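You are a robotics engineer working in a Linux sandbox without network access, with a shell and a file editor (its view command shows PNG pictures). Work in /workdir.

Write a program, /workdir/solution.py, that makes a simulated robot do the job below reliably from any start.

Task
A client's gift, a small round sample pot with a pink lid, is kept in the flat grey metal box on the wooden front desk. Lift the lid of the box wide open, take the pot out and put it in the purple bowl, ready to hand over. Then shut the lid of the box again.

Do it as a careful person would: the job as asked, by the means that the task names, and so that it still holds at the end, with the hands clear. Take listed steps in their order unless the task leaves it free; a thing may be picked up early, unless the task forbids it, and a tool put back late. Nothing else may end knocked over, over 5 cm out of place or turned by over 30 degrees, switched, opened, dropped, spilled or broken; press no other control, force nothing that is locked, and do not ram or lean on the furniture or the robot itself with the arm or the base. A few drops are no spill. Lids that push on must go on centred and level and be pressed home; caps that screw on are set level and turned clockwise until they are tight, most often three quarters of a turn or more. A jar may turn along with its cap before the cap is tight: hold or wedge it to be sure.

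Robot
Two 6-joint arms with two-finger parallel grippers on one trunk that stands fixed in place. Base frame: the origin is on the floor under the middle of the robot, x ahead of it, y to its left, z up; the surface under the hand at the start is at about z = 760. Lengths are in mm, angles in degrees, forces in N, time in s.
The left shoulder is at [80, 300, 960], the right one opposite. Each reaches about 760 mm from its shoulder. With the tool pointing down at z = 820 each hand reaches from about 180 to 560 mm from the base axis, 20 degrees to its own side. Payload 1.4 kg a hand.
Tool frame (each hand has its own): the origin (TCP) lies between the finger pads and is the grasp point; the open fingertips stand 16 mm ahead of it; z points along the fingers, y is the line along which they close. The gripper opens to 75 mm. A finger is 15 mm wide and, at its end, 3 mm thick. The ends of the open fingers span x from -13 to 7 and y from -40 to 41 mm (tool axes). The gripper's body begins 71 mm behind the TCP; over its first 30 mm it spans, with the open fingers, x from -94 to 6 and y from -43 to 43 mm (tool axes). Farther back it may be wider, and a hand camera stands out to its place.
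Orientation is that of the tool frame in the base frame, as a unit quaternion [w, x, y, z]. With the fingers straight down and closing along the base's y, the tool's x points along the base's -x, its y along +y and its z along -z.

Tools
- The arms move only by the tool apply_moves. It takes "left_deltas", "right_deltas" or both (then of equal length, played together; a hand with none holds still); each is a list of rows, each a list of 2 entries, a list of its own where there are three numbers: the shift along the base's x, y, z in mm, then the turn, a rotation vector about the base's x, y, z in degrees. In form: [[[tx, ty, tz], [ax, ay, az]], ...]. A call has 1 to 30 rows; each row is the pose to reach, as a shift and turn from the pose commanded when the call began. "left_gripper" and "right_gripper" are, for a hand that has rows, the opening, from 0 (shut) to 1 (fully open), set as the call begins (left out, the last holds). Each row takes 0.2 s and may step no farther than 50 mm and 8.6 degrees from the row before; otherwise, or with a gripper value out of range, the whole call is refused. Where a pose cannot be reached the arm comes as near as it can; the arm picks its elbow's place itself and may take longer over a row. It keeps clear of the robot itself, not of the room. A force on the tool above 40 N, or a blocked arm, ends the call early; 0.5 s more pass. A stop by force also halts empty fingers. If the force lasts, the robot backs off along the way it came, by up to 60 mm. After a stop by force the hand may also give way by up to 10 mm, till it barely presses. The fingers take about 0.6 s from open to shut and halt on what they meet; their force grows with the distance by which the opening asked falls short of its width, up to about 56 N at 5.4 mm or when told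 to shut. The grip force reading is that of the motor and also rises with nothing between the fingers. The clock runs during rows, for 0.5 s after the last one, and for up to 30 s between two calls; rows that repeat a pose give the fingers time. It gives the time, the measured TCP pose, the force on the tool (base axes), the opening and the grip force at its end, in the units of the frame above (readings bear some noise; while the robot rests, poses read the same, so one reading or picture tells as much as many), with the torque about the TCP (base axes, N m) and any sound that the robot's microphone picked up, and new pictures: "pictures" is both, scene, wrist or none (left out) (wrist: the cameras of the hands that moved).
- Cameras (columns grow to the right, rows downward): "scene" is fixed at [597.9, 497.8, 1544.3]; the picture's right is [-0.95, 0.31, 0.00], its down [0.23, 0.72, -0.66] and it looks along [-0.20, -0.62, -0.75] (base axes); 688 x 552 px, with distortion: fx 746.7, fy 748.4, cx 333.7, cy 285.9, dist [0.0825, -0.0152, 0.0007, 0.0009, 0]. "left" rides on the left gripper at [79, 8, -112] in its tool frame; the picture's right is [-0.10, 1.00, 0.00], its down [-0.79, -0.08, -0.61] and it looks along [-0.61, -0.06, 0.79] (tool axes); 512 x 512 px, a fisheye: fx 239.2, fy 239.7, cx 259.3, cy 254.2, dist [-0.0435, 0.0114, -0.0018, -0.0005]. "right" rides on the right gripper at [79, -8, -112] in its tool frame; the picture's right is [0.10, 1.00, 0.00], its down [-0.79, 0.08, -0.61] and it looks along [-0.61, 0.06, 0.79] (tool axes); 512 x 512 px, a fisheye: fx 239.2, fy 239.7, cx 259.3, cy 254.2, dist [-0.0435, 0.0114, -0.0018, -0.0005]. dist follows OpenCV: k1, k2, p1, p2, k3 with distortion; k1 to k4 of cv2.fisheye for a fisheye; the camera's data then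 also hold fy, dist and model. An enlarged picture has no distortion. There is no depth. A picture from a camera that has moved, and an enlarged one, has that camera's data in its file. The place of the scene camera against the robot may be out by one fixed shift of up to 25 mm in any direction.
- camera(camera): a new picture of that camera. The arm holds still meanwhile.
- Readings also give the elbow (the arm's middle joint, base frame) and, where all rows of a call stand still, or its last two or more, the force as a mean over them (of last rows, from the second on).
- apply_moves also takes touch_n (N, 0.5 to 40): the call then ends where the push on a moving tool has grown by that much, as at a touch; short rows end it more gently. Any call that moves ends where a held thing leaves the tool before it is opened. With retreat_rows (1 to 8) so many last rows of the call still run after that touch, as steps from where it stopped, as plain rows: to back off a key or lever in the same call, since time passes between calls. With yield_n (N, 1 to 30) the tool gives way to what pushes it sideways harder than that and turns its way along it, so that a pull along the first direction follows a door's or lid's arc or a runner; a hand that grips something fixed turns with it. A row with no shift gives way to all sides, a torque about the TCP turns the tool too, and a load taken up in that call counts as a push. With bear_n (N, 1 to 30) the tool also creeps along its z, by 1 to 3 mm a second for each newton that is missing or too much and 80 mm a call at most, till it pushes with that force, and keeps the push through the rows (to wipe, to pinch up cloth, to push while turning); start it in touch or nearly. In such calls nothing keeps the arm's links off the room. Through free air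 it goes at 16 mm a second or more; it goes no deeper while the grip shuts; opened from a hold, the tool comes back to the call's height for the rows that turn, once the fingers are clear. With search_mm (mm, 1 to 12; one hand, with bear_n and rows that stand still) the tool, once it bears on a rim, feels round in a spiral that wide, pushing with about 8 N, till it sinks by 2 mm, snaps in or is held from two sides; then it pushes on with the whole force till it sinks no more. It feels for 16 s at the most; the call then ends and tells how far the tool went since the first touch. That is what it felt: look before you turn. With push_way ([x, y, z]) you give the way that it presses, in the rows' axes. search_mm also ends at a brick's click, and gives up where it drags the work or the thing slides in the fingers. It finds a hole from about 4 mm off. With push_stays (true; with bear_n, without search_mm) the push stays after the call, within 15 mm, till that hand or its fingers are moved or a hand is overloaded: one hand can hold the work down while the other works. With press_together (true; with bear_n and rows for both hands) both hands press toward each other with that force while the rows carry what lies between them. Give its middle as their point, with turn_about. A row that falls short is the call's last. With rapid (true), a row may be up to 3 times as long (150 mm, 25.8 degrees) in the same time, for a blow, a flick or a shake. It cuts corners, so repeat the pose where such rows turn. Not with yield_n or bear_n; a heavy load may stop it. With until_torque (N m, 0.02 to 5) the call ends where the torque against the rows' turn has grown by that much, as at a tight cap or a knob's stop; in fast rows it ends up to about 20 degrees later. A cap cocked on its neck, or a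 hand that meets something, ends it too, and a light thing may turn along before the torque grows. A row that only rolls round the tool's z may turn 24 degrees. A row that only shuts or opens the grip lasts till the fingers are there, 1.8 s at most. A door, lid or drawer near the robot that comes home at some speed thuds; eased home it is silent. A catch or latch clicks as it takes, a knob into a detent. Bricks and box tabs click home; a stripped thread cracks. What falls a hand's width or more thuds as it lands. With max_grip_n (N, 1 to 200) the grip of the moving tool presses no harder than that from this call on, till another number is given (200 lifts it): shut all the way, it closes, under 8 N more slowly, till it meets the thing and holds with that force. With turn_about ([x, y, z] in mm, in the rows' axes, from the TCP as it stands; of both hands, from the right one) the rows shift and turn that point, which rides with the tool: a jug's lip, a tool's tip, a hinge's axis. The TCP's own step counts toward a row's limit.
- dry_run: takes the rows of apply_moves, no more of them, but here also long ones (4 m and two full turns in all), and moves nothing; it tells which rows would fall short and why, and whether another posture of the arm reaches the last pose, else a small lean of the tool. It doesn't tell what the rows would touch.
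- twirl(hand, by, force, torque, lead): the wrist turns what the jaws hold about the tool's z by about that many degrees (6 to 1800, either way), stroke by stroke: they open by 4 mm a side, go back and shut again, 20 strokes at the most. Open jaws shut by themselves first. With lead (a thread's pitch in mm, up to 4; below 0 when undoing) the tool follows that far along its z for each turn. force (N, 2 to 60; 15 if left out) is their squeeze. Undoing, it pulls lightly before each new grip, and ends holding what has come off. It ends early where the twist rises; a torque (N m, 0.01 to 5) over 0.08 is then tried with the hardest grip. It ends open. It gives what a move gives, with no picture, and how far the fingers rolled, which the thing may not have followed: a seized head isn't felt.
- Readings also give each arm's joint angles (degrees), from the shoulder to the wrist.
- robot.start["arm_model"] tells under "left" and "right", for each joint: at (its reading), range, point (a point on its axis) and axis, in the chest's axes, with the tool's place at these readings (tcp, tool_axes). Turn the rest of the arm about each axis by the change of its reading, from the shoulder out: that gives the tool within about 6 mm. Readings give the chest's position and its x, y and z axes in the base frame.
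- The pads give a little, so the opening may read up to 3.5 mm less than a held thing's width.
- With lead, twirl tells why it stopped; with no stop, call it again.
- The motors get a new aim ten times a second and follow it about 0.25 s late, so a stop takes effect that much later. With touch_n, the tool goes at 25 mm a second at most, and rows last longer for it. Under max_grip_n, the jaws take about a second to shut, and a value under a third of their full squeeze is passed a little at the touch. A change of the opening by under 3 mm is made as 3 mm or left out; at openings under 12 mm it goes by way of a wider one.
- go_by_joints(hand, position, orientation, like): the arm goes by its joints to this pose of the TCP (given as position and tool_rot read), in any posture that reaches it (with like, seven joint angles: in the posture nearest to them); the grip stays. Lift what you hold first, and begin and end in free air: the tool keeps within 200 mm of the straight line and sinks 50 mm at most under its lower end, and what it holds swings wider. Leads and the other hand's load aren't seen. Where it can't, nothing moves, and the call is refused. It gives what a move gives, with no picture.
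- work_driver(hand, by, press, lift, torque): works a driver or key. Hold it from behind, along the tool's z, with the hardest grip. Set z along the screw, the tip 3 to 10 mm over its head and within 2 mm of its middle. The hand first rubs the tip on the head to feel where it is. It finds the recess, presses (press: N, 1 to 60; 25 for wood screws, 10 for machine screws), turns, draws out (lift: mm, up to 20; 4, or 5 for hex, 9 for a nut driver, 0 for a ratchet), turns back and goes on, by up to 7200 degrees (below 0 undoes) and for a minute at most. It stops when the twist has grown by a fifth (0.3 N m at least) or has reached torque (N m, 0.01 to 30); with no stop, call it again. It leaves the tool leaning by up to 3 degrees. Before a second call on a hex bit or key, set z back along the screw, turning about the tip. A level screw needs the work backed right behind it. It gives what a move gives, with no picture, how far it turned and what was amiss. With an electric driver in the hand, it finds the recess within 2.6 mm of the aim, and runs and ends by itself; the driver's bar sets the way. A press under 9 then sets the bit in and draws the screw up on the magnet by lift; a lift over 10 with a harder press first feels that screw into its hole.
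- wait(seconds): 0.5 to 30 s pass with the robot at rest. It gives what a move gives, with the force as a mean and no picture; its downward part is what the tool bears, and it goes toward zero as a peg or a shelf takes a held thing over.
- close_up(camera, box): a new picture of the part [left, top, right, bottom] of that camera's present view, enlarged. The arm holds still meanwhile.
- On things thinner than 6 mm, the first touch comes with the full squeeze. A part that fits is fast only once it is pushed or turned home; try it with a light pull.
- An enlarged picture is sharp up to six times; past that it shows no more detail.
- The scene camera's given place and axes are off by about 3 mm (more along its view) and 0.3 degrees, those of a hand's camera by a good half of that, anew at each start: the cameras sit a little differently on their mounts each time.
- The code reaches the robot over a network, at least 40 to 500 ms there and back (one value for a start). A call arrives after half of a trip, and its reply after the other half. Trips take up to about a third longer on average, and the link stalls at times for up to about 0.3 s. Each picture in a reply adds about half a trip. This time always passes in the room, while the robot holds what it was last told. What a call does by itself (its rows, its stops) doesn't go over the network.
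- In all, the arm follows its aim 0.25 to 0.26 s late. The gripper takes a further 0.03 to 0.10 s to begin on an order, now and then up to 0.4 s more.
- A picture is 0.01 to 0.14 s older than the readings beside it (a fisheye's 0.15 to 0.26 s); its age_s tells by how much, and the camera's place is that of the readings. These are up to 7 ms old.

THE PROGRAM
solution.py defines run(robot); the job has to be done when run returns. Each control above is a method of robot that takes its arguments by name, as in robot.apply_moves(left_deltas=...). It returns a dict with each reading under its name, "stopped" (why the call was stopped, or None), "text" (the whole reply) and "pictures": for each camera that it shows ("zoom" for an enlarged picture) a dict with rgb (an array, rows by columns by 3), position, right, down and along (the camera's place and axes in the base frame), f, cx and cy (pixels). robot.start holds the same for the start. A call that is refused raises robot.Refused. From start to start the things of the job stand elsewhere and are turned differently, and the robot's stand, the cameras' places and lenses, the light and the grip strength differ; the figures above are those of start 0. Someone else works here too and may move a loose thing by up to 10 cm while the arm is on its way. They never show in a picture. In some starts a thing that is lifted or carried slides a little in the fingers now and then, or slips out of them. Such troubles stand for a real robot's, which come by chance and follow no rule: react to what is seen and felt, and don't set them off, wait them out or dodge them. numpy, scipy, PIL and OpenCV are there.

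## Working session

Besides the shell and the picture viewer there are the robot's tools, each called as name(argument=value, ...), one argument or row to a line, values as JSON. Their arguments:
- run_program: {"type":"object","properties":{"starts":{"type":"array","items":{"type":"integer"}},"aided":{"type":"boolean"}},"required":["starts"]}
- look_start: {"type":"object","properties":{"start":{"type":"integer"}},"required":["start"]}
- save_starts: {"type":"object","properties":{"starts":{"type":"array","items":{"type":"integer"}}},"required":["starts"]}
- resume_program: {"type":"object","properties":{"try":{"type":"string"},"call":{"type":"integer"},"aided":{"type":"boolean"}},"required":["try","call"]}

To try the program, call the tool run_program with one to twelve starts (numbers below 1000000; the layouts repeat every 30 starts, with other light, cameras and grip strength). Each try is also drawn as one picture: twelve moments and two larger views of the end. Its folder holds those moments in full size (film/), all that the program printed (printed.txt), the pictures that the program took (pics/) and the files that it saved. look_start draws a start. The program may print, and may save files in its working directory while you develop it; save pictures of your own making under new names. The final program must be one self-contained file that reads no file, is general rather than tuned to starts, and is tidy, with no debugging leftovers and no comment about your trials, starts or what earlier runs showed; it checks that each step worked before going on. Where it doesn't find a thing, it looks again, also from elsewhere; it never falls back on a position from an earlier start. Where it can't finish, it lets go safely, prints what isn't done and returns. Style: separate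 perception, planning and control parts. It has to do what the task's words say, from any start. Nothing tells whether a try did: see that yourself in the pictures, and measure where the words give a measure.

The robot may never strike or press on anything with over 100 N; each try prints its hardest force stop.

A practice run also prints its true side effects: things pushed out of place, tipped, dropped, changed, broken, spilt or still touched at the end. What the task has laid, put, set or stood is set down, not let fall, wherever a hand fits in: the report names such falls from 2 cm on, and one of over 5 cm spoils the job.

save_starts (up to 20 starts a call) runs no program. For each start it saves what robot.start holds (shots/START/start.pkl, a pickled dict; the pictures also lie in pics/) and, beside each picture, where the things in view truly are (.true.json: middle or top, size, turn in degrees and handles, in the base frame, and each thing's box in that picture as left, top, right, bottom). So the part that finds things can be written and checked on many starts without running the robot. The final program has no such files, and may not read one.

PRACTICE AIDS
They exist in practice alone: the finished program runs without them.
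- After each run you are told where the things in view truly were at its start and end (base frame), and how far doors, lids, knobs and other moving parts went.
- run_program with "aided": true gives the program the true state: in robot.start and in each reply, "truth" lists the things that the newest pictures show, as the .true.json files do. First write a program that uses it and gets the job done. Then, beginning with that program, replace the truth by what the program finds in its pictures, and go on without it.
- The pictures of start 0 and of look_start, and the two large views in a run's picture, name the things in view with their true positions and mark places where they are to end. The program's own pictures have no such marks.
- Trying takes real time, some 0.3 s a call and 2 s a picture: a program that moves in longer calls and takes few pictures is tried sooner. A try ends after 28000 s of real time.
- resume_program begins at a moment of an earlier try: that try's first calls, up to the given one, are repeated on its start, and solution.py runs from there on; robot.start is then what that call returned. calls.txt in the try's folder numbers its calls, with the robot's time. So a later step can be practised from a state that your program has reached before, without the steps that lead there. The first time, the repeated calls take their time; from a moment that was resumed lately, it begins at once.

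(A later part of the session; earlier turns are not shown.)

run_program(
  starts=[124,125,126,127,128,129,130,131,132,133,134,135],
)

```text
start 124: the program ran to its end; ended at 285 s after 191 calls; force stops 0; side effects: none; picture: runs/049_start124/film.png
truly, at the start (base frame, mm): cash box lid middle [528.0, 121.0, 836.0], turned to -0.0 degrees (shut 0.0, open 105.0); mask bowl middle [467.0, -97.0, 788.0], turned 163.0 degrees; gift card middle [420.0, -310.0, 760.0], turned -100.0 degrees; body tape measure middle [416.0, 350.0, 768.0], turned -180.0 degrees; tube of hand cream middle [520.0, 350.0, 825.0], turned -100.0 degrees; cash box middle [530.0, 121.0, 786.0], turned -90.0 degrees; receipt printer feed button middle [649.0, -325.0, 891.0], slid to -0.0 (shut 0.0, open 2.0); card reader middle [534.0, 88.0, 804.0], turned 180.0 degrees; dust cloth middle [462.0, 548.0, 763.0], its own corners [[372.0, 660.0, 763.0], [349.0, 464.0, 764.0], [546.0, 440.0, 764.0], [569.0, 636.0, 764.0]], 100% lying open; front desk right top drawer middle [490.0, -450.0, 621.0], slid to 0.0 (shut 0.0, open 343.0); receipt printer middle [720.0, -280.0, 824.0], turned -90.0 degrees; aroma diffuser power switch middle [625.0, -546.0, 786.0], turned to -7.0 degrees (shut -7.0, open 7.0); receipt printer paper lid middle [745.0, -280.0, 879.0], turned to -0.0 degrees (shut 0.0, open 95.0); aroma diffuser lid middle [703.0, -520.0, 879.0], turned to -0.0 degrees (shut 0.0, open 100.0); aroma diffuser middle [696.0, -520.0, 815.0], turned -90.0 degrees; tissue box middle [770.0, 320.0, 796.0], turned -88.0 degrees
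truly, at the end (base frame, mm): cash box lid middle [528.0, 124.0, 836.0], turned to -0.0 degrees (shut 0.0, open 105.0); sample pot of cream middle [466.0, -99.0, 773.0], turned 160.0 degrees; mask bowl middle [467.0, -98.0, 788.0], turned 164.0 degrees; tube of hand cream middle [520.0, 350.0, 825.0], turned -100.0 degrees; body tape measure middle [416.0, 350.0, 768.0], turned -180.0 degrees; gift card middle [420.0, -310.0, 760.0], turned -100.0 degrees; cash box middle [530.0, 124.0, 786.0], turned -91.0 degrees; dust cloth middle [462.0, 548.0, 763.0], its own corners [[372.0, 660.0, 763.0], [349.0, 464.0, 764.0], [546.0, 440.0, 764.0], [569.0, 636.0, 764.0]], 100% lying open; card reader middle [533.0, 92.0, 799.0], turned 178.0 degrees; receipt printer paper lid middle [745.0, -280.0, 879.0], turned to -0.0 degrees (shut 0.0, open 95.0); receipt printer middle [720.0, -280.0, 824.0], turned -90.0 degrees; jar of night cream middle [746.0, 348.0, 1185.0], turned -75.0 degrees; jar of sugar scrub middle [748.0, 267.0, 1185.0], turned -74.0 degrees; lid of the jar of night cream middle [746.0, 348.0, 1208.0], turned -75.0 degrees; aroma diffuser power switch middle [625.0, -546.0, 786.0], turned to -7.0 degrees (shut -7.0, open 7.0); jar of night cream middle [747.0, 428.0, 1185.0], turned -83.0 degrees
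truly, parts that move: cash box lid turns from 0 (shut) to 105 (open) degrees: -0 at the start, -0 to 105 on the way, -0 at the end; receipt printer feed button slides from 0 (shut) to 2 (open) mm: -0 at the start, -0 to -0 on the way, -0 at the end; front desk right top drawer slides from 0 (shut) to 343 (open) mm: 0 at the start, 0 to 0 on the way, 0 at the end; aroma diffuser power switch turns from -7 (shut) to 7 (open) degrees: -7 at the start, -7 to -7 on the way, -7 at the end; receipt printer paper lid turns from 0 (shut) to 95 (open) degrees: -0 at the start, -0 to -0 on the way, -0 at the end; aroma diffuser lid turns from 0 (shut) to 100 (open) degrees: -0 at the start, -0 to -0 on the way, -0 at the end; front desk left top drawer slides from 0 (shut) to 343 (open) mm: 0 at the start, 0 to 0 on the way, 0 at the end; card reader enter key slides from 0 (shut) to 2 (open) mm: -0 at the start, -0 to -0 on the way, -0 at the end

start 125: the program ran to its end; ended at 255 s after 190 calls; force stops 0; side effects: none; picture: runs/049_start125/film.png
truly, at the start (base frame, mm): cash box lid middle [528.0, 71.0, 836.0], turned to -0.0 degrees (shut 0.0, open 105.0); mask bowl middle [422.0, -177.0, 788.0], turned -180.0 degrees; body tape measure middle [416.0, 300.0, 768.0], turned -180.0 degrees; gift card middle [420.0, -360.0, 760.0], turned -100.0 degrees; tube of hand cream middle [520.0, 300.0, 825.0], turned -100.0 degrees; dust cloth middle [462.0, 498.0, 763.0], its own corners [[372.0, 610.0, 763.0], [349.0, 414.0, 764.0], [546.0, 390.0, 764.0], [569.0, 586.0, 764.0]], 100% lying open; receipt printer feed button middle [649.0, -375.0, 891.0], slid to -0.0 (shut 0.0, open 2.0); cash box middle [530.0, 71.0, 786.0], turned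 -90.0 degrees; card reader middle [534.0, 38.0, 804.0], turned 180.0 degrees; receipt printer middle [720.0, -330.0, 824.0], turned -90.0 degrees; receipt printer paper lid middle [745.0, -330.0, 879.0], turned to -0.0 degrees (shut 0.0, open 95.0); aroma diffuser power switch middle [625.0, -596.0, 786.0], turned to -7.0 degrees (shut -7.0, open 7.0); tissue box middle [770.0, 270.0, 796.0], turned -88.0 degrees; aroma diffuser lid middle [703.0, -570.0, 879.0], turned to -0.0 degrees (shut 0.0, open 100.0); aroma diffuser middle [696.0, -570.0, 815.0], turned -90.0 degrees
truly, at the end (base frame, mm): cash box lid middle [528.0, 72.0, 836.0], turned to -0.0 degrees (shut 0.0, open 105.0); sample pot of cream middle [420.0, -178.0, 773.0], turned 142.0 degrees; mask bowl middle [422.0, -177.0, 788.0], turned -180.0 degrees; tube of hand cream middle [520.0, 300.0, 825.0], turned -100.0 degrees; body tape measure middle [416.0, 300.0, 768.0], turned -180.0 degrees; gift card middle [420.0, -360.0, 760.0], turned -100.0 degrees; dust cloth middle [462.0, 498.0, 763.0], its own corners [[372.0, 610.0, 763.0], [349.0, 414.0, 764.0], [546.0, 390.0, 764.0], [569.0, 586.0, 764.0]], 100% lying open; cash box middle [530.0, 72.0, 786.0], turned -90.0 degrees; receipt printer paper lid middle [745.0, -330.0, 879.0], turned to -0.0 degrees (shut 0.0, open 95.0); receipt printer middle [720.0, -330.0, 824.0], turned -90.0 degrees; jar of night cream middle [746.0, 298.0, 1185.0], turned -75.0 degrees; tube of sun cream middle [732.0, -256.0, 1225.0], turned -92.0 degrees; jar of night cream middle [747.0, 378.0, 1185.0], turned -83.0 degrees; front desk left top drawer middle [490.0, 440.0, 621.0], slid to 0.0 (shut 0.0, open 343.0); tube of foot balm middle [733.0, -389.0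, 1225.0], turned -85.0 degrees; lid of the jar of night cream middle [746.0, 298.0, 1208.0], turned -75.0 degrees
truly, parts that move: cash box lid turns from 0 (shut) to 105 (open) degrees: -0 at the start, -0 to 105 on the way, -0 at the end; receipt printer feed button slides from 0 (shut) to 2 (open) mm: -0 at the start, -0 to -0 on the way, -0 at the end; receipt printer paper lid turns from 0 (shut) to 95 (open) degrees: -0 at the start, -0 to -0 on the way, -0 at the end; aroma diffuser power switch turns from -7 (shut) to 7 (open) degrees: -7 at the start, -7 to -7 on the way, -7 at the end; aroma diffuser lid turns from 0 (shut) to 100 (open) degrees: -0 at the start, -0 to -0 on the way, -0 at the end; front desk right top drawer slides from 0 (shut) to 343 (open) mm: 0 at the start, 0 to 0 on the way, 0 at the end; front desk left top drawer slides from 0 (shut) to 343 (open) mm: 0 at the start, 0 to 0 on the way, 0 at the end; card reader five key slides from 0 (shut) to 2 (open) mm: -0 at the start, -0 to -0 on the way, -0 at the end

start 126: the program ran to its end; ended at 252 s after 187 calls; force stops 0; side effects: none; picture: runs/049_start126/film.png
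truly, at the start (base frame, mm): cash box lid middle [528.0, 121.0, 836.0], turned to -0.0 degrees (shut 0.0, open 105.0); mask bowl middle [451.0, -134.0, 788.0], turned -169.0 degrees; gift card middle [420.0, -310.0, 760.0], turned -100.0 degrees; body tape measure middle [416.0, 350.0, 768.0], turned -180.0 degrees; tube of hand cream middle [520.0, 350.0, 825.0], turned -100.0 degrees; cash box middle [530.0, 121.0, 786.0], turned -90.0 degrees; receipt printer feed button middle [649.0, -325.0, 891.0], slid to -0.0 (shut 0.0, open 2.0); card reader middle [534.0, 88.0, 804.0], turned 180.0 degrees; dust cloth middle [462.0, 548.0, 763.0], its own corners [[372.0, 660.0, 763.0], [349.0, 464.0, 764.0], [546.0, 440.0, 764.0], [569.0, 636.0, 764.0]], 100% lying open; receipt printer middle [720.0, -280.0, 824.0], turned -90.0 degrees; front desk left top drawer middle [490.0, 490.0, 621.0], slid to 0.0 (shut 0.0, open 343.0); aroma diffuser power switch middle [625.0, -546.0, 786.0], turned to -7.0 degrees (shut -7.0, open 7.0); receipt printer paper lid middle [745.0, -280.0, 879.0], turned to -0.0 degrees (shut 0.0, open 95.0); aroma diffuser lid middle [703.0, -520.0, 879.0], turned to -0.0 degrees (shut 0.0, open 100.0); aroma diffuser middle [696.0, -520.0, 815.0], turned -90.0 degrees; tissue box middle [770.0, 320.0, 796.0], turned -88.0 degrees
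truly, at the end (base frame, mm): cash box lid middle [528.0, 124.0, 836.0], turned to -0.0 degrees (shut 0.0, open 105.0); sample pot of cream middle [449.0, -138.0, 773.0], turned 167.0 degrees; mask bowl middle [451.0, -134.0, 788.0], turned -169.0 degrees; body tape measure middle [416.0, 350.0, 768.0], turned -180.0 degrees; tube of hand cream middle [520.0, 350.0, 825.0], turned -100.0 degrees; gift card middle [420.0, -310.0, 760.0], turned -100.0 degrees; receipt printer feed button middle [649.0, -325.0, 891.0], slid to -0.0 (shut 0.0, open 2.0); dust cloth middle [462.0, 548.0, 763.0], its own corners [[372.0, 660.0, 763.0], [349.0, 464.0, 764.0], [546.0, 440.0, 764.0], [569.0, 636.0, 764.0]], 100% lying open; cash box middle [530.0, 124.0, 786.0], turned -91.0 degrees; receipt printer paper lid middle [745.0, -280.0, 879.0], turned to -0.0 degrees (shut 0.0, open 95.0); receipt printer middle [720.0, -280.0, 824.0], turned -90.0 degrees; tube of foot balm middle [733.0, -339.0, 1225.0], turned -85.0 degrees; aroma diffuser power switch middle [625.0, -546.0, 786.0], turned to -7.0 degrees (shut -7.0, open 7.0); aroma diffuser lid middle [703.0, -520.0, 879.0], turned to -0.0 degrees (shut 0.0, open 100.0); jar of night cream middle [746.0, 348.0, 1185.0], turned -75.0 degrees; tube of sun cream middle [732.0, -206.0, 1225.0], turned -92.0 degrees
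truly, parts that move: cash box lid turns from 0 (shut) to 105 (open) degrees: -0 at the start, -0 to 105 on the way, -0 at the end; receipt printer feed button slides from 0 (shut) to 2 (open) mm: -0 at the start, -0 to -0 on the way, -0 at the end; front desk left top drawer slides from 0 (shut) to 343 (open) mm: 0 at the start, 0 to 0 on the way, 0 at the end; aroma diffuser power switch turns from -7 (shut) to 7 (open) degrees: -7 at the start, -7 to -7 on the way, -7 at the end; receipt printer paper lid turns from 0 (shut) to 95 (open) degrees: -0 at the start, -0 to -0 on the way, -0 at the end; aroma diffuser lid turns from 0 (shut) to 100 (open) degrees: -0 at the start, -0 to -0 on the way, -0 at the end; front desk right top drawer slides from 0 (shut) to 343 (open) mm: 0 at the start, 0 to 0 on the way, 0 at the end; card reader five key slides from 0 (shut) to 2 (open) mm: -0 at the start, -0 to -0 on the way, -0 at the end

start 127: the program ran to its end; ended at 293 s after 186 calls; force stops 0; side effects: none; picture: runs/049_start127/film.png
truly, at the start (base frame, mm): cash box lid middle [578.0, 121.0, 836.0], turned to -0.0 degrees (shut 0.0, open 105.0); mask bowl middle [495.0, -171.0, 788.0], turned 52.0 degrees; gift card middle [470.0, -310.0, 760.0], turned -100.0 degrees; body tape measure middle [466.0, 350.0, 768.0], turned -180.0 degrees; tube of hand cream middle [570.0, 350.0, 825.0], turned -100.0 degrees; cash box middle [580.0, 121.0, 786.0], turned -90.0 degrees; dust cloth middle [512.0, 548.0, 763.0], its own corners [[422.0, 660.0, 763.0], [399.0, 464.0, 764.0], [596.0, 440.0, 764.0], [619.0, 636.0, 764.0]], 100% lying open; receipt printer feed button middle [699.0, -325.0, 891.0], slid to -0.0 (shut 0.0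, open 2.0); card reader middle [584.0, 88.0, 804.0], turned 180.0 degrees; front desk right top drawer middle [540.0, -450.0, 621.0], slid to 0.0 (shut 0.0, open 343.0); front desk left top drawer middle [540.0, 490.0, 621.0], slid to 0.0 (shut 0.0, open 343.0); receipt printer middle [770.0, -280.0, 824.0], turned -90.0 degrees; aroma diffuser power switch middle [675.0, -546.0, 786.0], turned to -7.0 degrees (shut -7.0, open 7.0); receipt printer paper lid middle [795.0, -280.0, 879.0], turned to -0.0 degrees (shut 0.0, open 95.0); aroma diffuser lid middle [753.0, -520.0, 879.0], turned to -0.0 degrees (shut 0.0, open 100.0); aroma diffuser middle [746.0, -520.0, 815.0], turned -90.0 degrees
truly, at the end (base frame, mm): cash box lid middle [578.0, 123.0, 836.0], turned to -0.0 degrees (shut 0.0, open 105.0); sample pot of cream middle [492.0, -174.0, 773.0], turned 159.0 degrees; mask bowl middle [494.0, -172.0, 788.0], turned 53.0 degrees; body tape measure middle [466.0, 350.0, 768.0], turned -180.0 degrees; gift card middle [470.0, -310.0, 760.0], turned -100.0 degrees; tube of hand cream middle [570.0, 350.0, 825.0], turned -100.0 degrees; receipt printer feed button middle [699.0, -325.0, 891.0], slid to -0.0 (shut 0.0, open 2.0); dust cloth middle [512.0, 548.0, 763.0], its own corners [[422.0, 660.0, 763.0], [399.0, 464.0, 764.0], [596.0, 440.0, 764.0], [619.0, 636.0, 764.0]], 100% lying open; cash box middle [581.0, 123.0, 786.0], turned -90.0 degrees; receipt printer middle [770.0, -280.0, 824.0], turned -90.0 degrees; receipt printer paper lid middle [795.0, -280.0, 879.0], turned to -0.0 degrees (shut 0.0, open 95.0); front desk left top drawer middle [540.0, 490.0, 621.0], slid to 0.0 (shut 0.0, open 343.0); front desk right top drawer middle [540.0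, -450.0, 621.0], slid to 0.0 (shut 0.0, open 343.0); aroma diffuser power switch middle [675.0, -546.0, 786.0], turned to -7.0 degrees (shut -7.0, open 7.0)
truly, parts that move: cash box lid turns from 0 (shut) to 105 (open) degrees: -0 at the start, -0 to 105 on the way, -0 at the end; receipt printer feed button slides from 0 (shut) to 2 (open) mm: -0 at the start, -0 to -0 on the way, -0 at the end; front desk right top drawer slides from 0 (shut) to 343 (open) mm: 0 at the start, 0 to 0 on the way, 0 at the end; front desk left top drawer slides from 0 (shut) to 343 (open) mm: 0 at the start, 0 to 0 on the way, 0 at the end; aroma diffuser power switch turns from -7 (shut) to 7 (open) degrees: -7 at the start, -7 to -7 on the way, -7 at the end; receipt printer paper lid turns from 0 (shut) to 95 (open) degrees: -0 at the start, -0 to -0 on the way, -0 at the end; aroma diffuser lid turns from 0 (shut) to 100 (open) degrees: -0 at the start, -0 to -0 on the way, -0 at the end; card reader five key slides from 0 (shut) to 2 (open) mm: -0 at the start, -0 to -0 on the way, -0 at the end

start 128: the program ran to its end; ended at 345 s after 188 calls; force stops 0; side effects: none; picture: runs/049_start128/film.png
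truly, at the start (base frame, mm): cash box lid middle [478.0, 171.0, 836.0], turned to -0.0 degrees (shut 0.0, open 105.0); mask bowl middle [380.0, -139.0, 788.0], turned -57.0 degrees; gift card middle [370.0, -260.0, 760.0], turned -100.0 degrees; tube of hand cream middle [470.0, 400.0, 825.0], turned -100.0 degrees; body tape measure middle [366.0, 400.0, 768.0], turned -180.0 degrees; cash box middle [480.0, 171.0, 786.0], turned -90.0 degrees; receipt printer feed button middle [599.0, -275.0, 891.0], slid to -0.0 (shut 0.0, open 2.0); card reader middle [484.0, 138.0, 804.0], turned 180.0 degrees; aroma diffuser power switch middle [575.0, -496.0, 786.0], turned to -7.0 degrees (shut -7.0, open 7.0); front desk right top drawer middle [440.0, -400.0, 621.0], slid to 0.0 (shut 0.0, open 343.0); receipt printer middle [670.0, -230.0, 824.0], turned -90.0 degrees; aroma diffuser lid middle [653.0, -470.0, 879.0], turned to -0.0 degrees (shut 0.0, open 100.0); receipt printer paper lid middle [695.0, -230.0, 879.0], turned to -0.0 degrees (shut 0.0, open 95.0); aroma diffuser middle [646.0, -470.0, 815.0], turned -90.0 degrees; dust cloth middle [412.0, 598.0, 763.0], its own corners [[322.0, 710.0, 763.0], [299.0, 514.0, 764.0], [496.0, 490.0, 764.0], [519.0, 686.0, 764.0]], 100% lying open; tissue box middle [720.0, 370.0, 796.0], turned -88.0 degrees
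truly, at the end (base frame, mm): cash box lid middle [477.0, 176.0, 836.0], turned to -0.0 degrees (shut 0.0, open 105.0); sample pot of cream middle [380.0, -140.0, 773.0], turned 136.0 degrees; mask bowl middle [380.0, -139.0, 788.0], turned -57.0 degrees; tube of hand cream middle [470.0, 400.0, 825.0], turned -100.0 degrees; body tape measure middle [366.0, 400.0, 768.0], turned -180.0 degrees; receipt printer feed button middle [599.0, -275.0, 891.0], slid to -0.0 (shut 0.0, open 2.0); gift card middle [370.0, -260.0, 760.0], turned -100.0 degrees; cash box middle [479.0, 176.0, 786.0], turned -91.0 degrees; aroma diffuser lid middle [653.0, -470.0, 879.0], turned to -0.0 degrees (shut 0.0, open 100.0); receipt printer paper lid middle [695.0, -230.0, 879.0], turned to -0.0 degrees (shut 0.0, open 95.0); aroma diffuser power switch middle [575.0, -496.0, 786.0], turned to -7.0 degrees (shut -7.0, open 7.0); receipt printer middle [670.0, -230.0, 824.0], turned -90.0 degrees; dust cloth middle [412.0, 598.0, 763.0], its own corners [[322.0, 710.0, 763.0], [299.0, 514.0, 764.0], [496.0, 490.0, 764.0], [519.0, 686.0, 764.0]], 100% lying open; jar of sugar scrub middle [698.0, 317.0, 1185.0], turned -74.0 degrees; tube of foot balm middle [683.0, -289.0, 1225.0], turned -85.0 degrees; tube of foot balm middle [682.0, -357.0, 1225.0], turned -94.0 degrees
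truly, parts that move: cash box lid turns from 0 (shut) to 105 (open) degrees: -0 at the start, -0 to 105 on the way, -0 at the end; receipt printer feed button slides from 0 (shut) to 2 (open) mm: -0 at the start, -0 to -0 on the way, -0 at the end; aroma diffuser power switch turns from -7 (shut) to 7 (open) degrees: -7 at the start, -7 to -7 on the way, -7 at the end; front desk right top drawer slides from 0 (shut) to 343 (open) mm: 0 at the start, 0 to 0 on the way, 0 at the end; aroma diffuser lid turns from 0 (shut) to 100 (open) degrees: -0 at the start, -0 to -0 on the way, -0 at the end; receipt printer paper lid turns from 0 (shut) to 95 (open) degrees: -0 at the start, -0 to -0 on the way, -0 at the end; front desk left top drawer slides from 0 (shut) to 343 (open) mm: 0 at the start, 0 to 0 on the way, 0 at the end; card reader enter key slides from 0 (shut) to 2 (open) mm: -0 at the start, -0 to -0 on the way, -0 at the end

start 129: the program ran to its end; ended at 299 s after 184 calls; force stops 0; side effects: none; picture: runs/049_start129/film.png
truly, at the start (base frame, mm): cash box lid middle [478.0, 121.0, 836.0], turned to -0.0 degrees (shut 0.0, open 105.0); mask bowl middle [490.0, -210.0, 788.0], turned -16.0 degrees; tube of hand cream middle [470.0, 350.0, 825.0], turned -100.0 degrees; gift card middle [370.0, -310.0, 760.0], turned -100.0 degrees; body tape measure middle [366.0, 350.0, 768.0], turned -180.0 degrees; receipt printer feed button middle [599.0, -325.0, 891.0], slid to -0.0 (shut 0.0, open 2.0); cash box middle [480.0, 121.0, 786.0], turned -90.0 degrees; card reader middle [484.0, 88.0, 804.0], turned 180.0 degrees; dust cloth middle [412.0, 548.0, 763.0], its own corners [[322.0, 660.0, 763.0], [299.0,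 464.0, 764.0], [496.0, 440.0, 764.0], [519.0, 636.0, 764.0]], 100% lying open; receipt printer middle [670.0, -280.0, 824.0], turned -90.0 degrees; receipt printer paper lid middle [695.0, -280.0, 879.0], turned to -0.0 degrees (shut 0.0, open 95.0); front desk right top drawer middle [440.0, -450.0, 621.0], slid to 0.0 (shut 0.0, open 343.0); aroma diffuser power switch middle [575.0, -546.0, 786.0], turned to -7.0 degrees (shut -7.0, open 7.0); aroma diffuser lid middle [653.0, -520.0, 879.0], turned to -0.0 degrees (shut 0.0, open 100.0); tissue box middle [720.0, 320.0, 796.0], turned -88.0 degrees; aroma diffuser middle [646.0, -520.0, 815.0], turned -90.0 degrees
truly, at the end (base frame, mm): cash box lid middle [478.0, 126.0, 836.0], turned to -0.0 degrees (shut 0.0, open 105.0); sample pot of cream middle [486.0, -211.0, 773.0], turned 151.0 degrees; mask bowl middle [490.0, -210.0, 788.0], turned -15.0 degrees; tube of hand cream middle [470.0, 350.0, 825.0], turned -100.0 degrees; body tape measure middle [366.0, 350.0, 768.0], turned -180.0 degrees; gift card middle [370.0, -310.0, 760.0], turned -100.0 degrees; receipt printer feed button middle [599.0, -325.0, 891.0], slid to -0.0 (shut 0.0, open 2.0); cash box middle [480.0, 126.0, 786.0], turned -91.0 degrees; dust cloth middle [412.0, 548.0, 763.0], its own corners [[322.0, 660.0, 763.0], [299.0, 464.0, 764.0], [496.0, 440.0, 764.0], [519.0, 636.0, 764.0]], 100% lying open; receipt printer paper lid middle [695.0, -280.0, 879.0], turned to -0.0 degrees (shut 0.0, open 95.0); receipt printer middle [670.0, -280.0, 824.0], turned -90.0 degrees; jar of night cream middle [696.0, 348.0, 1185.0], turned -75.0 degrees; jar of sugar scrub middle [698.0, 267.0, 1185.0], turned -74.0 degrees; lid of the jar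 of night cream middle [696.0, 348.0, 1208.0], turned -75.0 degrees; jar of night cream middle [697.0, 428.0, 1185.0], turned -83.0 degrees; aroma diffuser lid middle [653.0, -520.0, 879.0], turned to -0.0 degrees (shut 0.0, open 100.0)
truly, parts that move: cash box lid turns from 0 (shut) to 105 (open) degrees: -0 at the start, -0 to 105 on the way, -0 at the end; receipt printer feed button slides from 0 (shut) to 2 (open) mm: -0 at the start, -0 to -0 on the way, -0 at the end; receipt printer paper lid turns from 0 (shut) to 95 (open) degrees: -0 at the start, -0 to -0 on the way, -0 at the end; front desk right top drawer slides from 0 (shut) to 343 (open) mm: 0 at the start, 0 to 0 on the way, 0 at the end; aroma diffuser power switch turns from -7 (shut) to 7 (open) degrees: -7 at the start, -7 to -7 on the way, -7 at the end; aroma diffuser lid turns from 0 (shut) to 100 (open) degrees: -0 at the start, -0 to -0 on the way, -0 at the end; front desk left top drawer slides from 0 (shut) to 343 (open) mm: 0 at the start, 0 to 0 on the way, 0 at the end; card reader five key slides from 0 (shut) to 2 (open) mm: -0 at the start, -0 to -0 on the way, -0 at the end

start 130: the program ran to its end; ended at 276 s after 190 calls; force stops 0; side effects: none; picture: runs/049_start130/film.png
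truly, at the start (base frame, mm): cash box lid middle [578.0, 71.0, 836.0], turned to -0.0 degrees (shut 0.0, open 105.0); mask bowl middle [556.0, -183.0, 788.0], turned 68.0 degrees; body tape measure middle [466.0, 300.0, 768.0], turned -180.0 degrees; gift card middle [470.0, -360.0, 760.0], turned -100.0 degrees; tube of hand cream middle [570.0, 300.0, 825.0], turned -100.0 degrees; dust cloth middle [512.0, 498.0, 763.0], its own corners [[422.0, 610.0, 763.0], [399.0, 414.0, 764.0], [596.0, 390.0, 764.0], [619.0, 586.0, 764.0]], 100% lying open; receipt printer feed button middle [699.0, -375.0, 891.0], slid to -0.0 (shut 0.0, open 2.0); cash box middle [580.0, 71.0, 786.0], turned -90.0 degrees; front desk left top drawer middle [540.0, 440.0, 621.0], slid to 0.0 (shut 0.0, open 343.0); card reader middle [584.0, 38.0, 804.0], turned 180.0 degrees; front desk right top drawer middle [540.0, -500.0, 621.0], slid to 0.0 (shut 0.0, open 343.0); receipt printer middle [770.0, -330.0, 824.0], turned -90.0 degrees; receipt printer paper lid middle [795.0, -330.0, 879.0], turned to -0.0 degrees (shut 0.0, open 95.0); aroma diffuser power switch middle [675.0, -596.0, 786.0], turned to -7.0 degrees (shut -7.0, open 7.0); tissue box middle [820.0, 270.0, 796.0], turned -88.0 degrees; aroma diffuser lid middle [753.0, -570.0, 879.0], turned to -0.0 degrees (shut 0.0, open 100.0)
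truly, at the end (base frame, mm): cash box lid middle [577.0, 72.0, 836.0], turned to -0.0 degrees (shut 0.0, open 105.0); sample pot of cream middle [556.0, -184.0, 773.0], turned 152.0 degrees; mask bowl middle [556.0, -183.0, 788.0], turned 68.0 degrees; body tape measure middle [466.0, 300.0, 768.0], turned -180.0 degrees; gift card middle [470.0, -360.0, 760.0], turned -100.0 degrees; tube of hand cream middle [570.0, 300.0, 825.0], turned -100.0 degrees; dust cloth middle [512.0, 498.0, 763.0], its own corners [[422.0, 610.0, 763.0], [399.0, 414.0, 764.0], [596.0, 390.0, 764.0], [619.0, 586.0, 764.0]], 100% lying open; receipt printer feed button middle [699.0, -375.0, 891.0], slid to -0.0 (shut 0.0, open 2.0); cash box middle [579.0, 72.0, 786.0], turned -90.0 degrees; receipt printer middle [770.0, -330.0, 824.0], turned -90.0 degrees; receipt printer paper lid middle [795.0, -330.0, 879.0], turned to -0.0 degrees (shut 0.0, open 95.0); front desk left top drawer middle [540.0, 440.0, 621.0], slid to 0.0 (shut 0.0, open 343.0)
truly, parts that move: cash box lid turns from 0 (shut) to 105 (open) degrees: -0 at the start, -0 to 105 on the way, -0 at the end; receipt printer feed button slides from 0 (shut) to 2 (open) mm: -0 at the start, -0 to -0 on the way, -0 at the end; front desk left top drawer slides from 0 (shut) to 343 (open) mm: 0 at the start, 0 to 0 on the way, 0 at the end; front desk right top drawer slides from 0 (shut) to 343 (open) mm: 0 at the start, 0 to 0 on the way, 0 at the end; receipt printer paper lid turns from 0 (shut) to 95 (open) degrees: -0 at the start, -0 to -0 on the way, -0 at the end; aroma diffuser power switch turns from -7 (shut) to 7 (open) degrees: -7 at the start, -7 to -7 on the way, -7 at the end; aroma diffuser lid turns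 from 0 (shut) to 100 (open) degrees: -0 at the start, -0 to -0 on the way, -0 at the end; card reader five key slides from 0 (shut) to 2 (open) mm: -0 at the start, -0 to -0 on the way, -0 at the end

start 131: the program ran to its end; ended at 270 s after 198 calls; force stops 0; side effects: none; picture: runs/049_start131/film.png
truly, at the start (base frame, mm): cash box lid middle [578.0, 121.0, 836.0], turned to -0.0 degrees (shut 0.0, open 105.0); mask bowl middle [542.0, -210.0, 788.0], turned 1.0 degrees; gift card middle [470.0, -310.0, 760.0], turned -100.0 degrees; body tape measure middle [466.0, 350.0, 768.0], turned -180.0 degrees; tube of hand cream middle [570.0, 350.0, 825.0], turned -100.0 degrees; cash box middle [580.0, 121.0, 786.0], turned -90.0 degrees; dust cloth middle [512.0, 548.0, 763.0], its own corners [[422.0, 660.0, 763.0], [399.0, 464.0, 764.0], [596.0, 440.0, 764.0], [619.0, 636.0, 764.0]], 100% lying open; receipt printer feed button middle [699.0, -325.0, 891.0], slid to -0.0 (shut 0.0, open 2.0); card reader middle [584.0, 88.0, 804.0], turned 180.0 degrees; front desk right top drawer middle [540.0, -450.0, 621.0], slid to 0.0 (shut 0.0, open 343.0); front desk left top drawer middle [540.0, 490.0, 621.0], slid to 0.0 (shut 0.0, open 343.0); receipt printer middle [770.0, -280.0, 824.0], turned -90.0 degrees; aroma diffuser power switch middle [675.0, -546.0, 786.0], turned to -7.0 degrees (shut -7.0, open 7.0); receipt printer paper lid middle [795.0, -280.0, 879.0], turned to -0.0 degrees (shut 0.0, open 95.0); aroma diffuser lid middle [753.0, -520.0, 879.0], turned to -0.0 degrees (shut 0.0, open 100.0); aroma diffuser middle [746.0, -520.0, 815.0], turned -90.0 degrees
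truly, at the end (base frame, mm): cash box lid middle [578.0, 122.0, 836.0], turned to -0.0 degrees (shut 0.0, open 105.0); sample pot of cream middle [541.0, -208.0, 773.0], turned 135.0 degrees; mask bowl middle [542.0, -210.0, 788.0], turned 1.0 degrees; body tape measure middle [466.0, 350.0, 768.0], turned -180.0 degrees; gift card middle [470.0, -310.0, 760.0], turned -100.0 degrees; tube of hand cream middle [570.0, 350.0, 825.0], turned -100.0 degrees; receipt printer feed button middle [699.0, -325.0, 891.0], slid to -0.0 (shut 0.0, open 2.0); dust cloth middle [512.0, 548.0, 763.0], its own corners [[422.0, 660.0, 763.0], [399.0, 464.0, 764.0], [596.0, 440.0, 764.0], [619.0, 636.0, 764.0]], 100% lying open; cash box middle [580.0, 122.0, 786.0], turned -90.0 degrees; receipt printer middle [770.0, -280.0, 824.0], turned -90.0 degrees; receipt printer paper lid middle [795.0, -280.0, 879.0], turned to -0.0 degrees (shut 0.0, open 95.0); front desk right top drawer middle [540.0, -450.0, 621.0], slid to 0.0 (shut 0.0, open 343.0); front desk left top drawer middle [540.0, 490.0, 621.0], slid to 0.0 (shut 0.0, open 343.0); aroma diffuser power switch middle [675.0, -546.0, 786.0], turned to -7.0 degrees (shut -7.0, open 7.0); jar of night cream middle [796.0, 348.0, 1185.0], turned -75.0 degrees; aroma diffuser lid middle [753.0, -520.0, 879.0], turned to -0.0 degrees (shut 0.0, open 100.0)
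truly, parts that move: cash box lid turns from 0 (shut) to 105 (open) degrees: -0 at the start, -0 to 105 on the way, -0 at the end; receipt printer feed button slides from 0 (shut) to 2 (open) mm: -0 at the start, -0 to -0 on the way, -0 at the end; front desk right top drawer slides from 0 (shut) to 343 (open) mm: 0 at the start, 0 to 0 on the way, 0 at the end; front desk left top drawer slides from 0 (shut) to 343 (open) mm: 0 at the start, 0 to 0 on the way, 0 at the end; aroma diffuser power switch turns from -7 (shut) to 7 (open) degrees: -7 at the start, -7 to -7 on the way, -7 at the end; receipt printer paper lid turns from 0 (shut) to 95 (open) degrees: -0 at the start, -0 to -0 on the way, -0 at the end; aroma diffuser lid turns from 0 (shut) to 100 (open) degrees: -0 at the start, -0 to -0 on the way, -0 at the end; card reader enter key slides from 0 (shut) to 2 (open) mm: -0 at the start, -0 to -0 on the way, -0 at the end

start 132: the program ran to its end; ended at 314 s after 181 calls; force stops 0; side effects: none; picture: runs/049_start132/film.png
truly, at the start (base frame, mm): cash box lid middle [528.0, 121.0, 836.0], turned to -0.0 degrees (shut 0.0, open 105.0); mask bowl middle [462.0, -107.0, 788.0], turned -95.0 degrees; gift card middle [420.0, -310.0, 760.0], turned -100.0 degrees; body tape measure middle [416.0, 350.0, 768.0], turned -180.0 degrees; tube of hand cream middle [520.0, 350.0, 825.0], turned -100.0 degrees; cash box middle [530.0, 121.0, 786.0], turned -90.0 degrees; receipt printer feed button middle [649.0, -325.0, 891.0], slid to -0.0 (shut 0.0, open 2.0); card reader middle [534.0, 88.0, 804.0], turned 180.0 degrees; dust cloth middle [462.0, 548.0, 763.0], its own corners [[372.0, 660.0, 763.0], [349.0,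 464.0, 764.0], [546.0, 440.0, 764.0], [569.0, 636.0, 764.0]], 100% lying open; receipt printer middle [720.0, -280.0, 824.0], turned -90.0 degrees; receipt printer paper lid middle [745.0, -280.0, 879.0], turned to -0.0 degrees (shut 0.0, open 95.0); aroma diffuser power switch middle [625.0, -546.0, 786.0], turned to -7.0 degrees (shut -7.0, open 7.0); aroma diffuser lid middle [703.0, -520.0, 879.0], turned to -0.0 degrees (shut 0.0, open 100.0); aroma diffuser middle [696.0, -520.0, 815.0], turned -90.0 degrees; tissue box middle [770.0, 320.0, 796.0], turned -88.0 degrees
truly, at the end (base frame, mm): cash box lid middle [528.0, 122.0, 836.0], turned to -0.0 degrees (shut 0.0, open 105.0); sample pot of cream middle [377.0, -135.0, 773.0], turned 122.0 degrees; mask bowl middle [381.0, -135.0, 788.0], turned -95.0 degrees; tube of hand cream middle [520.0, 350.0, 825.0], turned -100.0 degrees; body tape measure middle [416.0, 350.0, 768.0], turned -180.0 degrees; gift card middle [420.0, -310.0, 760.0], turned -100.0 degrees; dust cloth middle [462.0, 548.0, 763.0], its own corners [[372.0, 660.0, 763.0], [349.0, 464.0, 764.0], [546.0, 440.0, 764.0], [569.0, 636.0, 764.0]], 100% lying open; cash box middle [530.0, 122.0, 786.0], turned -90.0 degrees; receipt printer paper lid middle [745.0, -280.0, 879.0], turned to -0.0 degrees (shut 0.0, open 95.0); receipt printer middle [720.0, -280.0, 824.0], turned -90.0 degrees; jar of night cream middle [746.0, 348.0, 1185.0], turned -75.0 degrees; aroma diffuser power switch middle [625.0, -546.0, 786.0], turned to -7.0 degrees (shut -7.0, open 7.0); aroma diffuser lid middle [703.0, -520.0, 879.0], turned to -0.0 degrees (shut 0.0, open 100.0); tube of foot balm middle [733.0, -339.0, 1225.0], turned -85.0 degrees; jar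 of sugar scrub middle [748.0, 267.0, 1185.0], turned -74.0 degrees; tube of sun cream middle [732.0, -206.0, 1225.0], turned -92.0 degrees
truly, parts that move: cash box lid turns from 0 (shut) to 105 (open) degrees: -0 at the start, -0 to 105 on the way, -0 at the end; receipt printer feed button slides from 0 (shut) to 2 (open) mm: -0 at the start, -0 to -0 on the way, -0 at the end; receipt printer paper lid turns from 0 (shut) to 95 (open) degrees: -0 at the start, -0 to -0 on the way, -0 at the end; aroma diffuser power switch turns from -7 (shut) to 7 (open) degrees: -7 at the start, -7 to -7 on the way, -7 at the end; aroma diffuser lid turns from 0 (shut) to 100 (open) degrees: -0 at the start, -0 to -0 on the way, -0 at the end; front desk right top drawer slides from 0 (shut) to 343 (open) mm: 0 at the start, 0 to 0 on the way, 0 at the end; front desk left top drawer slides from 0 (shut) to 343 (open) mm: 0 at the start, 0 to 0 on the way, 0 at the end; card reader enter key slides from 0 (shut) to 2 (open) mm: -0 at the start, -0 to -0 on the way, -0 at the end

start 133: the program ran to its end; ended at 268 s after 191 calls; force stops 0; side effects: none; picture: runs/049_start133/film.png
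truly, at the start (base frame, mm): cash box lid middle [478.0, 171.0, 836.0], turned to -0.0 degrees (shut 0.0, open 105.0); mask bowl middle [382.0, -56.0, 788.0], turned -114.0 degrees; gift card middle [370.0, -260.0, 760.0], turned -100.0 degrees; tube of hand cream middle [470.0, 400.0, 825.0], turned -100.0 degrees; body tape measure middle [366.0, 400.0, 768.0], turned -180.0 degrees; cash box middle [480.0, 171.0, 786.0], turned -90.0 degrees; receipt printer feed button middle [599.0, -275.0, 891.0], slid to -0.0 (shut 0.0, open 2.0); card reader middle [484.0, 138.0, 804.0], turned 180.0 degrees; aroma diffuser power switch middle [575.0, -496.0, 786.0], turned to -7.0 degrees (shut -7.0, open 7.0); front desk right top drawer middle [440.0, -400.0, 621.0], slid to 0.0 (shut 0.0, open 343.0); receipt printer middle [670.0, -230.0, 824.0], turned -90.0 degrees; receipt printer paper lid middle [695.0, -230.0, 879.0], turned to -0.0 degrees (shut 0.0, open 95.0); aroma diffuser lid middle [653.0, -470.0, 879.0], turned to -0.0 degrees (shut 0.0, open 100.0); aroma diffuser middle [646.0, -470.0, 815.0], turned -90.0 degrees; dust cloth middle [412.0, 598.0, 763.0], its own corners [[322.0, 710.0, 763.0], [299.0, 514.0, 764.0], [496.0, 490.0, 764.0], [519.0, 686.0, 764.0]], 100% lying open; tissue box middle [720.0, 370.0, 796.0], turned -88.0 degrees
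truly, at the end (base frame, mm): cash box lid middle [478.0, 173.0, 836.0], turned to -0.0 degrees (shut 0.0, open 105.0); sample pot of cream middle [380.0, -57.0, 773.0], turned 145.0 degrees; mask bowl middle [382.0, -56.0, 788.0], turned -114.0 degrees; tube of hand cream middle [470.0, 400.0, 825.0], turned -100.0 degrees; receipt printer feed button middle [599.0, -275.0, 891.0], slid to -0.0 (shut 0.0, open 2.0); gift card middle [370.0, -260.0, 760.0], turned -100.0 degrees; body tape measure middle [366.0, 400.0, 768.0], turned -180.0 degrees; cash box middle [481.0, 173.0, 786.0], turned -90.0 degrees; aroma diffuser lid middle [653.0, -470.0, 879.0], turned to -0.0 degrees (shut 0.0, open 100.0); receipt printer paper lid middle [695.0, -230.0, 879.0], turned to -0.0 degrees (shut 0.0, open 95.0); aroma diffuser power switch middle [575.0, -496.0, 786.0], turned to -7.0 degrees (shut -7.0, open 7.0); receipt printer middle [670.0, -230.0, 824.0], turned -90.0 degrees; jar of sugar scrub middle [698.0, 317.0, 1185.0], turned -74.0 degrees; jar of night cream middle [696.0, 398.0, 1185.0], turned -75.0 degrees; dust cloth middle [412.0, 598.0, 763.0], its own corners [[322.0, 710.0, 763.0], [299.0, 514.0, 764.0], [496.0, 490.0, 764.0], [519.0, 686.0, 764.0]], 100% lying open; tube of foot balm middle [683.0, -289.0, 1225.0], turned -85.0 degrees
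truly, parts that move: cash box lid turns from 0 (shut) to 105 (open) degrees: -0 at the start, -0 to 105 on the way, -0 at the end; receipt printer feed button slides from 0 (shut) to 2 (open) mm: -0 at the start, -0 to -0 on the way, -0 at the end; aroma diffuser power switch turns from -7 (shut) to 7 (open) degrees: -7 at the start, -7 to -7 on the way, -7 at the end; front desk right top drawer slides from 0 (shut) to 343 (open) mm: 0 at the start, 0 to 0 on the way, 0 at the end; receipt printer paper lid turns from 0 (shut) to 95 (open) degrees: -0 at the start, -0 to -0 on the way, -0 at the end; aroma diffuser lid turns from 0 (shut) to 100 (open) degrees: -0 at the start, -0 to -0 on the way, -0 at the end; front desk left top drawer slides from 0 (shut) to 343 (open) mm: 0 at the start, 0 to 0 on the way, 0 at the end; card reader enter key slides from 0 (shut) to 2 (open) mm: -0 at the start, -0 to -0 on the way, -0 at the end

start 134: the program ran to its end; ended at 312 s after 187 calls; force stops 0; side effects: none; picture: runs/049_start134/film.png
truly, at the start (base frame, mm): cash box lid middle [528.0, 121.0, 836.0], turned to -0.0 degrees (shut 0.0, open 105.0); mask bowl middle [542.0, -114.0, 788.0], turned -61.0 degrees; gift card middle [420.0, -310.0, 760.0], turned -100.0 degrees; body tape measure middle [416.0, 350.0, 768.0], turned -180.0 degrees; tube of hand cream middle [520.0, 350.0, 825.0], turned -100.0 degrees; cash box middle [530.0, 121.0, 786.0], turned -90.0 degrees; receipt printer feed button middle [649.0, -325.0, 891.0], slid to -0.0 (shut 0.0, open 2.0); dust cloth middle [462.0, 548.0, 763.0], its own corners [[372.0, 660.0, 763.0], [349.0, 464.0, 764.0], [546.0, 440.0, 764.0], [569.0, 636.0, 764.0]], 100%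 lying open; card reader middle [534.0, 88.0, 804.0], turned 180.0 degrees; receipt printer middle [720.0, -280.0, 824.0], turned -90.0 degrees; front desk left top drawer middle [490.0, 490.0, 621.0], slid to 0.0 (shut 0.0, open 343.0); receipt printer paper lid middle [745.0, -280.0, 879.0], turned to -0.0 degrees (shut 0.0, open 95.0); aroma diffuser power switch middle [625.0, -546.0, 786.0], turned to -7.0 degrees (shut -7.0, open 7.0); aroma diffuser lid middle [703.0, -520.0, 879.0], turned to -0.0 degrees (shut 0.0, open 100.0); aroma diffuser middle [696.0, -520.0, 815.0], turned -90.0 degrees; tissue box middle [770.0, 320.0, 796.0], turned -88.0 degrees
truly, at the end (base frame, mm): cash box lid middle [528.0, 124.0, 836.0], turned to -0.0 degrees (shut 0.0, open 105.0); sample pot of cream middle [541.0, -116.0, 773.0], turned 146.0 degrees; mask bowl middle [542.0, -114.0, 788.0], turned -61.0 degrees; tube of hand cream middle [520.0, 350.0, 825.0], turned -100.0 degrees; body tape measure middle [416.0, 350.0, 768.0], turned -180.0 degrees; gift card middle [420.0, -310.0, 760.0], turned -100.0 degrees; dust cloth middle [462.0, 548.0, 763.0], its own corners [[372.0, 660.0, 763.0], [349.0, 464.0, 764.0], [546.0, 440.0, 764.0], [569.0, 636.0, 764.0]], 100% lying open; cash box middle [531.0, 124.0, 786.0], turned -91.0 degrees; receipt printer paper lid middle [745.0, -280.0, 879.0], turned to -0.0 degrees (shut 0.0, open 95.0); receipt printer middle [720.0, -280.0, 824.0], turned -90.0 degrees; aroma diffuser power switch middle [625.0, -546.0, 786.0], turned to -7.0 degrees (shut -7.0, open 7.0); aroma diffuser lid middle [703.0, -520.0, 879.0], turned to -0.0 degrees (shut 0.0, open 100.0); tube of foot balm middle [733.0, -339.0, 1225.0], turned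 -85.0 degrees; jar of night cream middle [746.0, 348.0, 1185.0], turned -75.0 degrees; jar of sugar scrub middle [748.0, 267.0, 1185.0], turned -74.0 degrees; tube of sun cream middle [732.0, -206.0, 1225.0], turned -92.0 degrees
truly, parts that move: cash box lid turns from 0 (shut) to 105 (open) degrees: -0 at the start, -0 to 105 on the way, -0 at the end; receipt printer feed button slides from 0 (shut) to 2 (open) mm: -0 at the start, -0 to -0 on the way, -0 at the end; front desk left top drawer slides from 0 (shut) to 343 (open) mm: 0 at the start, 0 to 0 on the way, 0 at the end; receipt printer paper lid turns from 0 (shut) to 95 (open) degrees: -0 at the start, -0 to -0 on the way, -0 at the end; aroma diffuser power switch turns from -7 (shut) to 7 (open) degrees: -7 at the start, -7 to -7 on the way, -7 at the end; aroma diffuser lid turns from 0 (shut) to 100 (open) degrees: -0 at the start, -0 to -0 on the way, -0 at the end; front desk right top drawer slides from 0 (shut) to 343 (open) mm: 0 at the start, 0 to 0 on the way, 0 at the end; card reader five key slides from 0 (shut) to 2 (open) mm: -0 at the start, -0 to -0 on the way, -0 at the end

start 135: the program ran to its end; ended at 236 s after 180 calls; force stops 0; side effects: none; picture: runs/049_start135/film.png
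truly, at the start (base frame, mm): cash box lid middle [478.0, 121.0, 836.0], turned to -0.0 degrees (shut 0.0, open 105.0); mask bowl middle [434.0, -158.0, 788.0], turned 26.0 degrees; tube of hand cream middle [470.0, 350.0, 825.0], turned -100.0 degrees; gift card middle [370.0, -310.0, 760.0], turned -100.0 degrees; body tape measure middle [366.0, 350.0, 768.0], turned -180.0 degrees; receipt printer feed button middle [599.0, -325.0, 891.0], slid to -0.0 (shut 0.0, open 2.0); cash box middle [480.0, 121.0, 786.0], turned -90.0 degrees; card reader middle [484.0, 88.0, 804.0], turned 180.0 degrees; dust cloth middle [412.0, 548.0, 763.0], its own corners [[322.0, 660.0, 763.0], [299.0, 464.0, 764.0], [496.0, 440.0, 764.0], [519.0, 636.0, 764.0]], 100% lying open; receipt printer middle [670.0, -280.0, 824.0], turned -90.0 degrees; receipt printer paper lid middle [695.0, -280.0, 879.0], turned to -0.0 degrees (shut 0.0, open 95.0); aroma diffuser power switch middle [575.0, -546.0, 786.0], turned to -7.0 degrees (shut -7.0, open 7.0); aroma diffuser lid middle [653.0, -520.0, 879.0], turned to -0.0 degrees (shut 0.0, open 100.0); tissue box middle [720.0, 320.0, 796.0], turned -88.0 degrees; aroma diffuser middle [646.0, -520.0, 815.0], turned -90.0 degrees; jar of sugar scrub middle [697.0, 186.0, 1185.0], turned -78.0 degrees
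truly, at the end (base frame, mm): cash box lid middle [478.0, 123.0, 836.0], turned to -0.0 degrees (shut 0.0, open 105.0); sample pot of cream middle [434.0, -159.0, 773.0], turned 137.0 degrees; mask bowl middle [434.0, -158.0, 788.0], turned 26.0 degrees; tube of hand cream middle [470.0, 350.0, 825.0], turned -100.0 degrees; body tape measure middle [366.0, 350.0, 768.0], turned -180.0 degrees; gift card middle [370.0, -310.0, 760.0], turned -100.0 degrees; receipt printer feed button middle [599.0, -325.0, 891.0], slid to -0.0 (shut 0.0, open 2.0); cash box middle [480.0, 123.0, 786.0], turned -90.0 degrees; dust cloth middle [412.0, 548.0, 763.0], its own corners [[322.0, 660.0, 763.0], [299.0, 464.0, 764.0], [496.0, 440.0, 764.0], [519.0, 636.0, 764.0]], 100% lying open; receipt printer paper lid middle [695.0, -280.0, 879.0], turned to -0.0 degrees (shut 0.0, open 95.0); receipt printer middle [670.0, -280.0, 824.0], turned -90.0 degrees; jar of night cream middle [696.0, 348.0, 1185.0], turned -75.0 degrees; jar of sugar scrub middle [698.0, 267.0, 1185.0], turned -74.0 degrees; tube of foot balm middle [683.0, -339.0, 1225.0], turned -85.0 degrees; aroma diffuser lid middle [653.0, -520.0, 879.0], turned to -0.0 degrees (shut 0.0, open 100.0); jar of night cream middle [697.0, 428.0, 1185.0], turned -83.0 degrees
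truly, parts that move: cash box lid turns from 0 (shut) to 105 (open) degrees: -0 at the start, -0 to 105 on the way, -0 at the end; receipt printer feed button slides from 0 (shut) to 2 (open) mm: -0 at the start, -0 to -0 on the way, -0 at the end; receipt printer paper lid turns from 0 (shut) to 95 (open) degrees: -0 at the start, -0 to -0 on the way, -0 at the end; aroma diffuser power switch turns from -7 (shut) to 7 (open) degrees: -7 at the start, -7 to -7 on the way, -7 at the end; aroma diffuser lid turns from 0 (shut) to 100 (open) degrees: -0 at the start, -0 to -0 on the way, -0 at the end; front desk right top drawer slides from 0 (shut) to 343 (open) mm: 0 at the start, 0 to 0 on the way, 0 at the end; front desk left top drawer slides from 0 (shut) to 343 (open) mm: 0 at the start, 0 to 0 on the way, 0 at the end; card reader enter key slides from 0 (shut) to 2 (open) mm: -0 at the start, -0 to -0 on the way, -0 at the end
```

```bash
cd /workdir && cmp solution.py old/final_049.py && echo same && python -m py_compile solution.py && wc -l solution.py && grep -nE "open\(|pickle|truth|imwrite|\.save|start[0-9]" solution.py; ls runs | tail -14; ls runs/049_start132; cat runs/049_start132/printed.txt | head -40
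```

```text
same
1628 solution.py
1232:            self.swing_open()
1315:    def swing_open(self):
048_start122
048_start123
049_start124
049_start125
049_start126
049_start127
049_start128
049_start129
049_start130
049_start131
049_start132
049_start133
049_start134
049_start135
calls.txt
film
film.png
pics
printed.txt
solution.py
```

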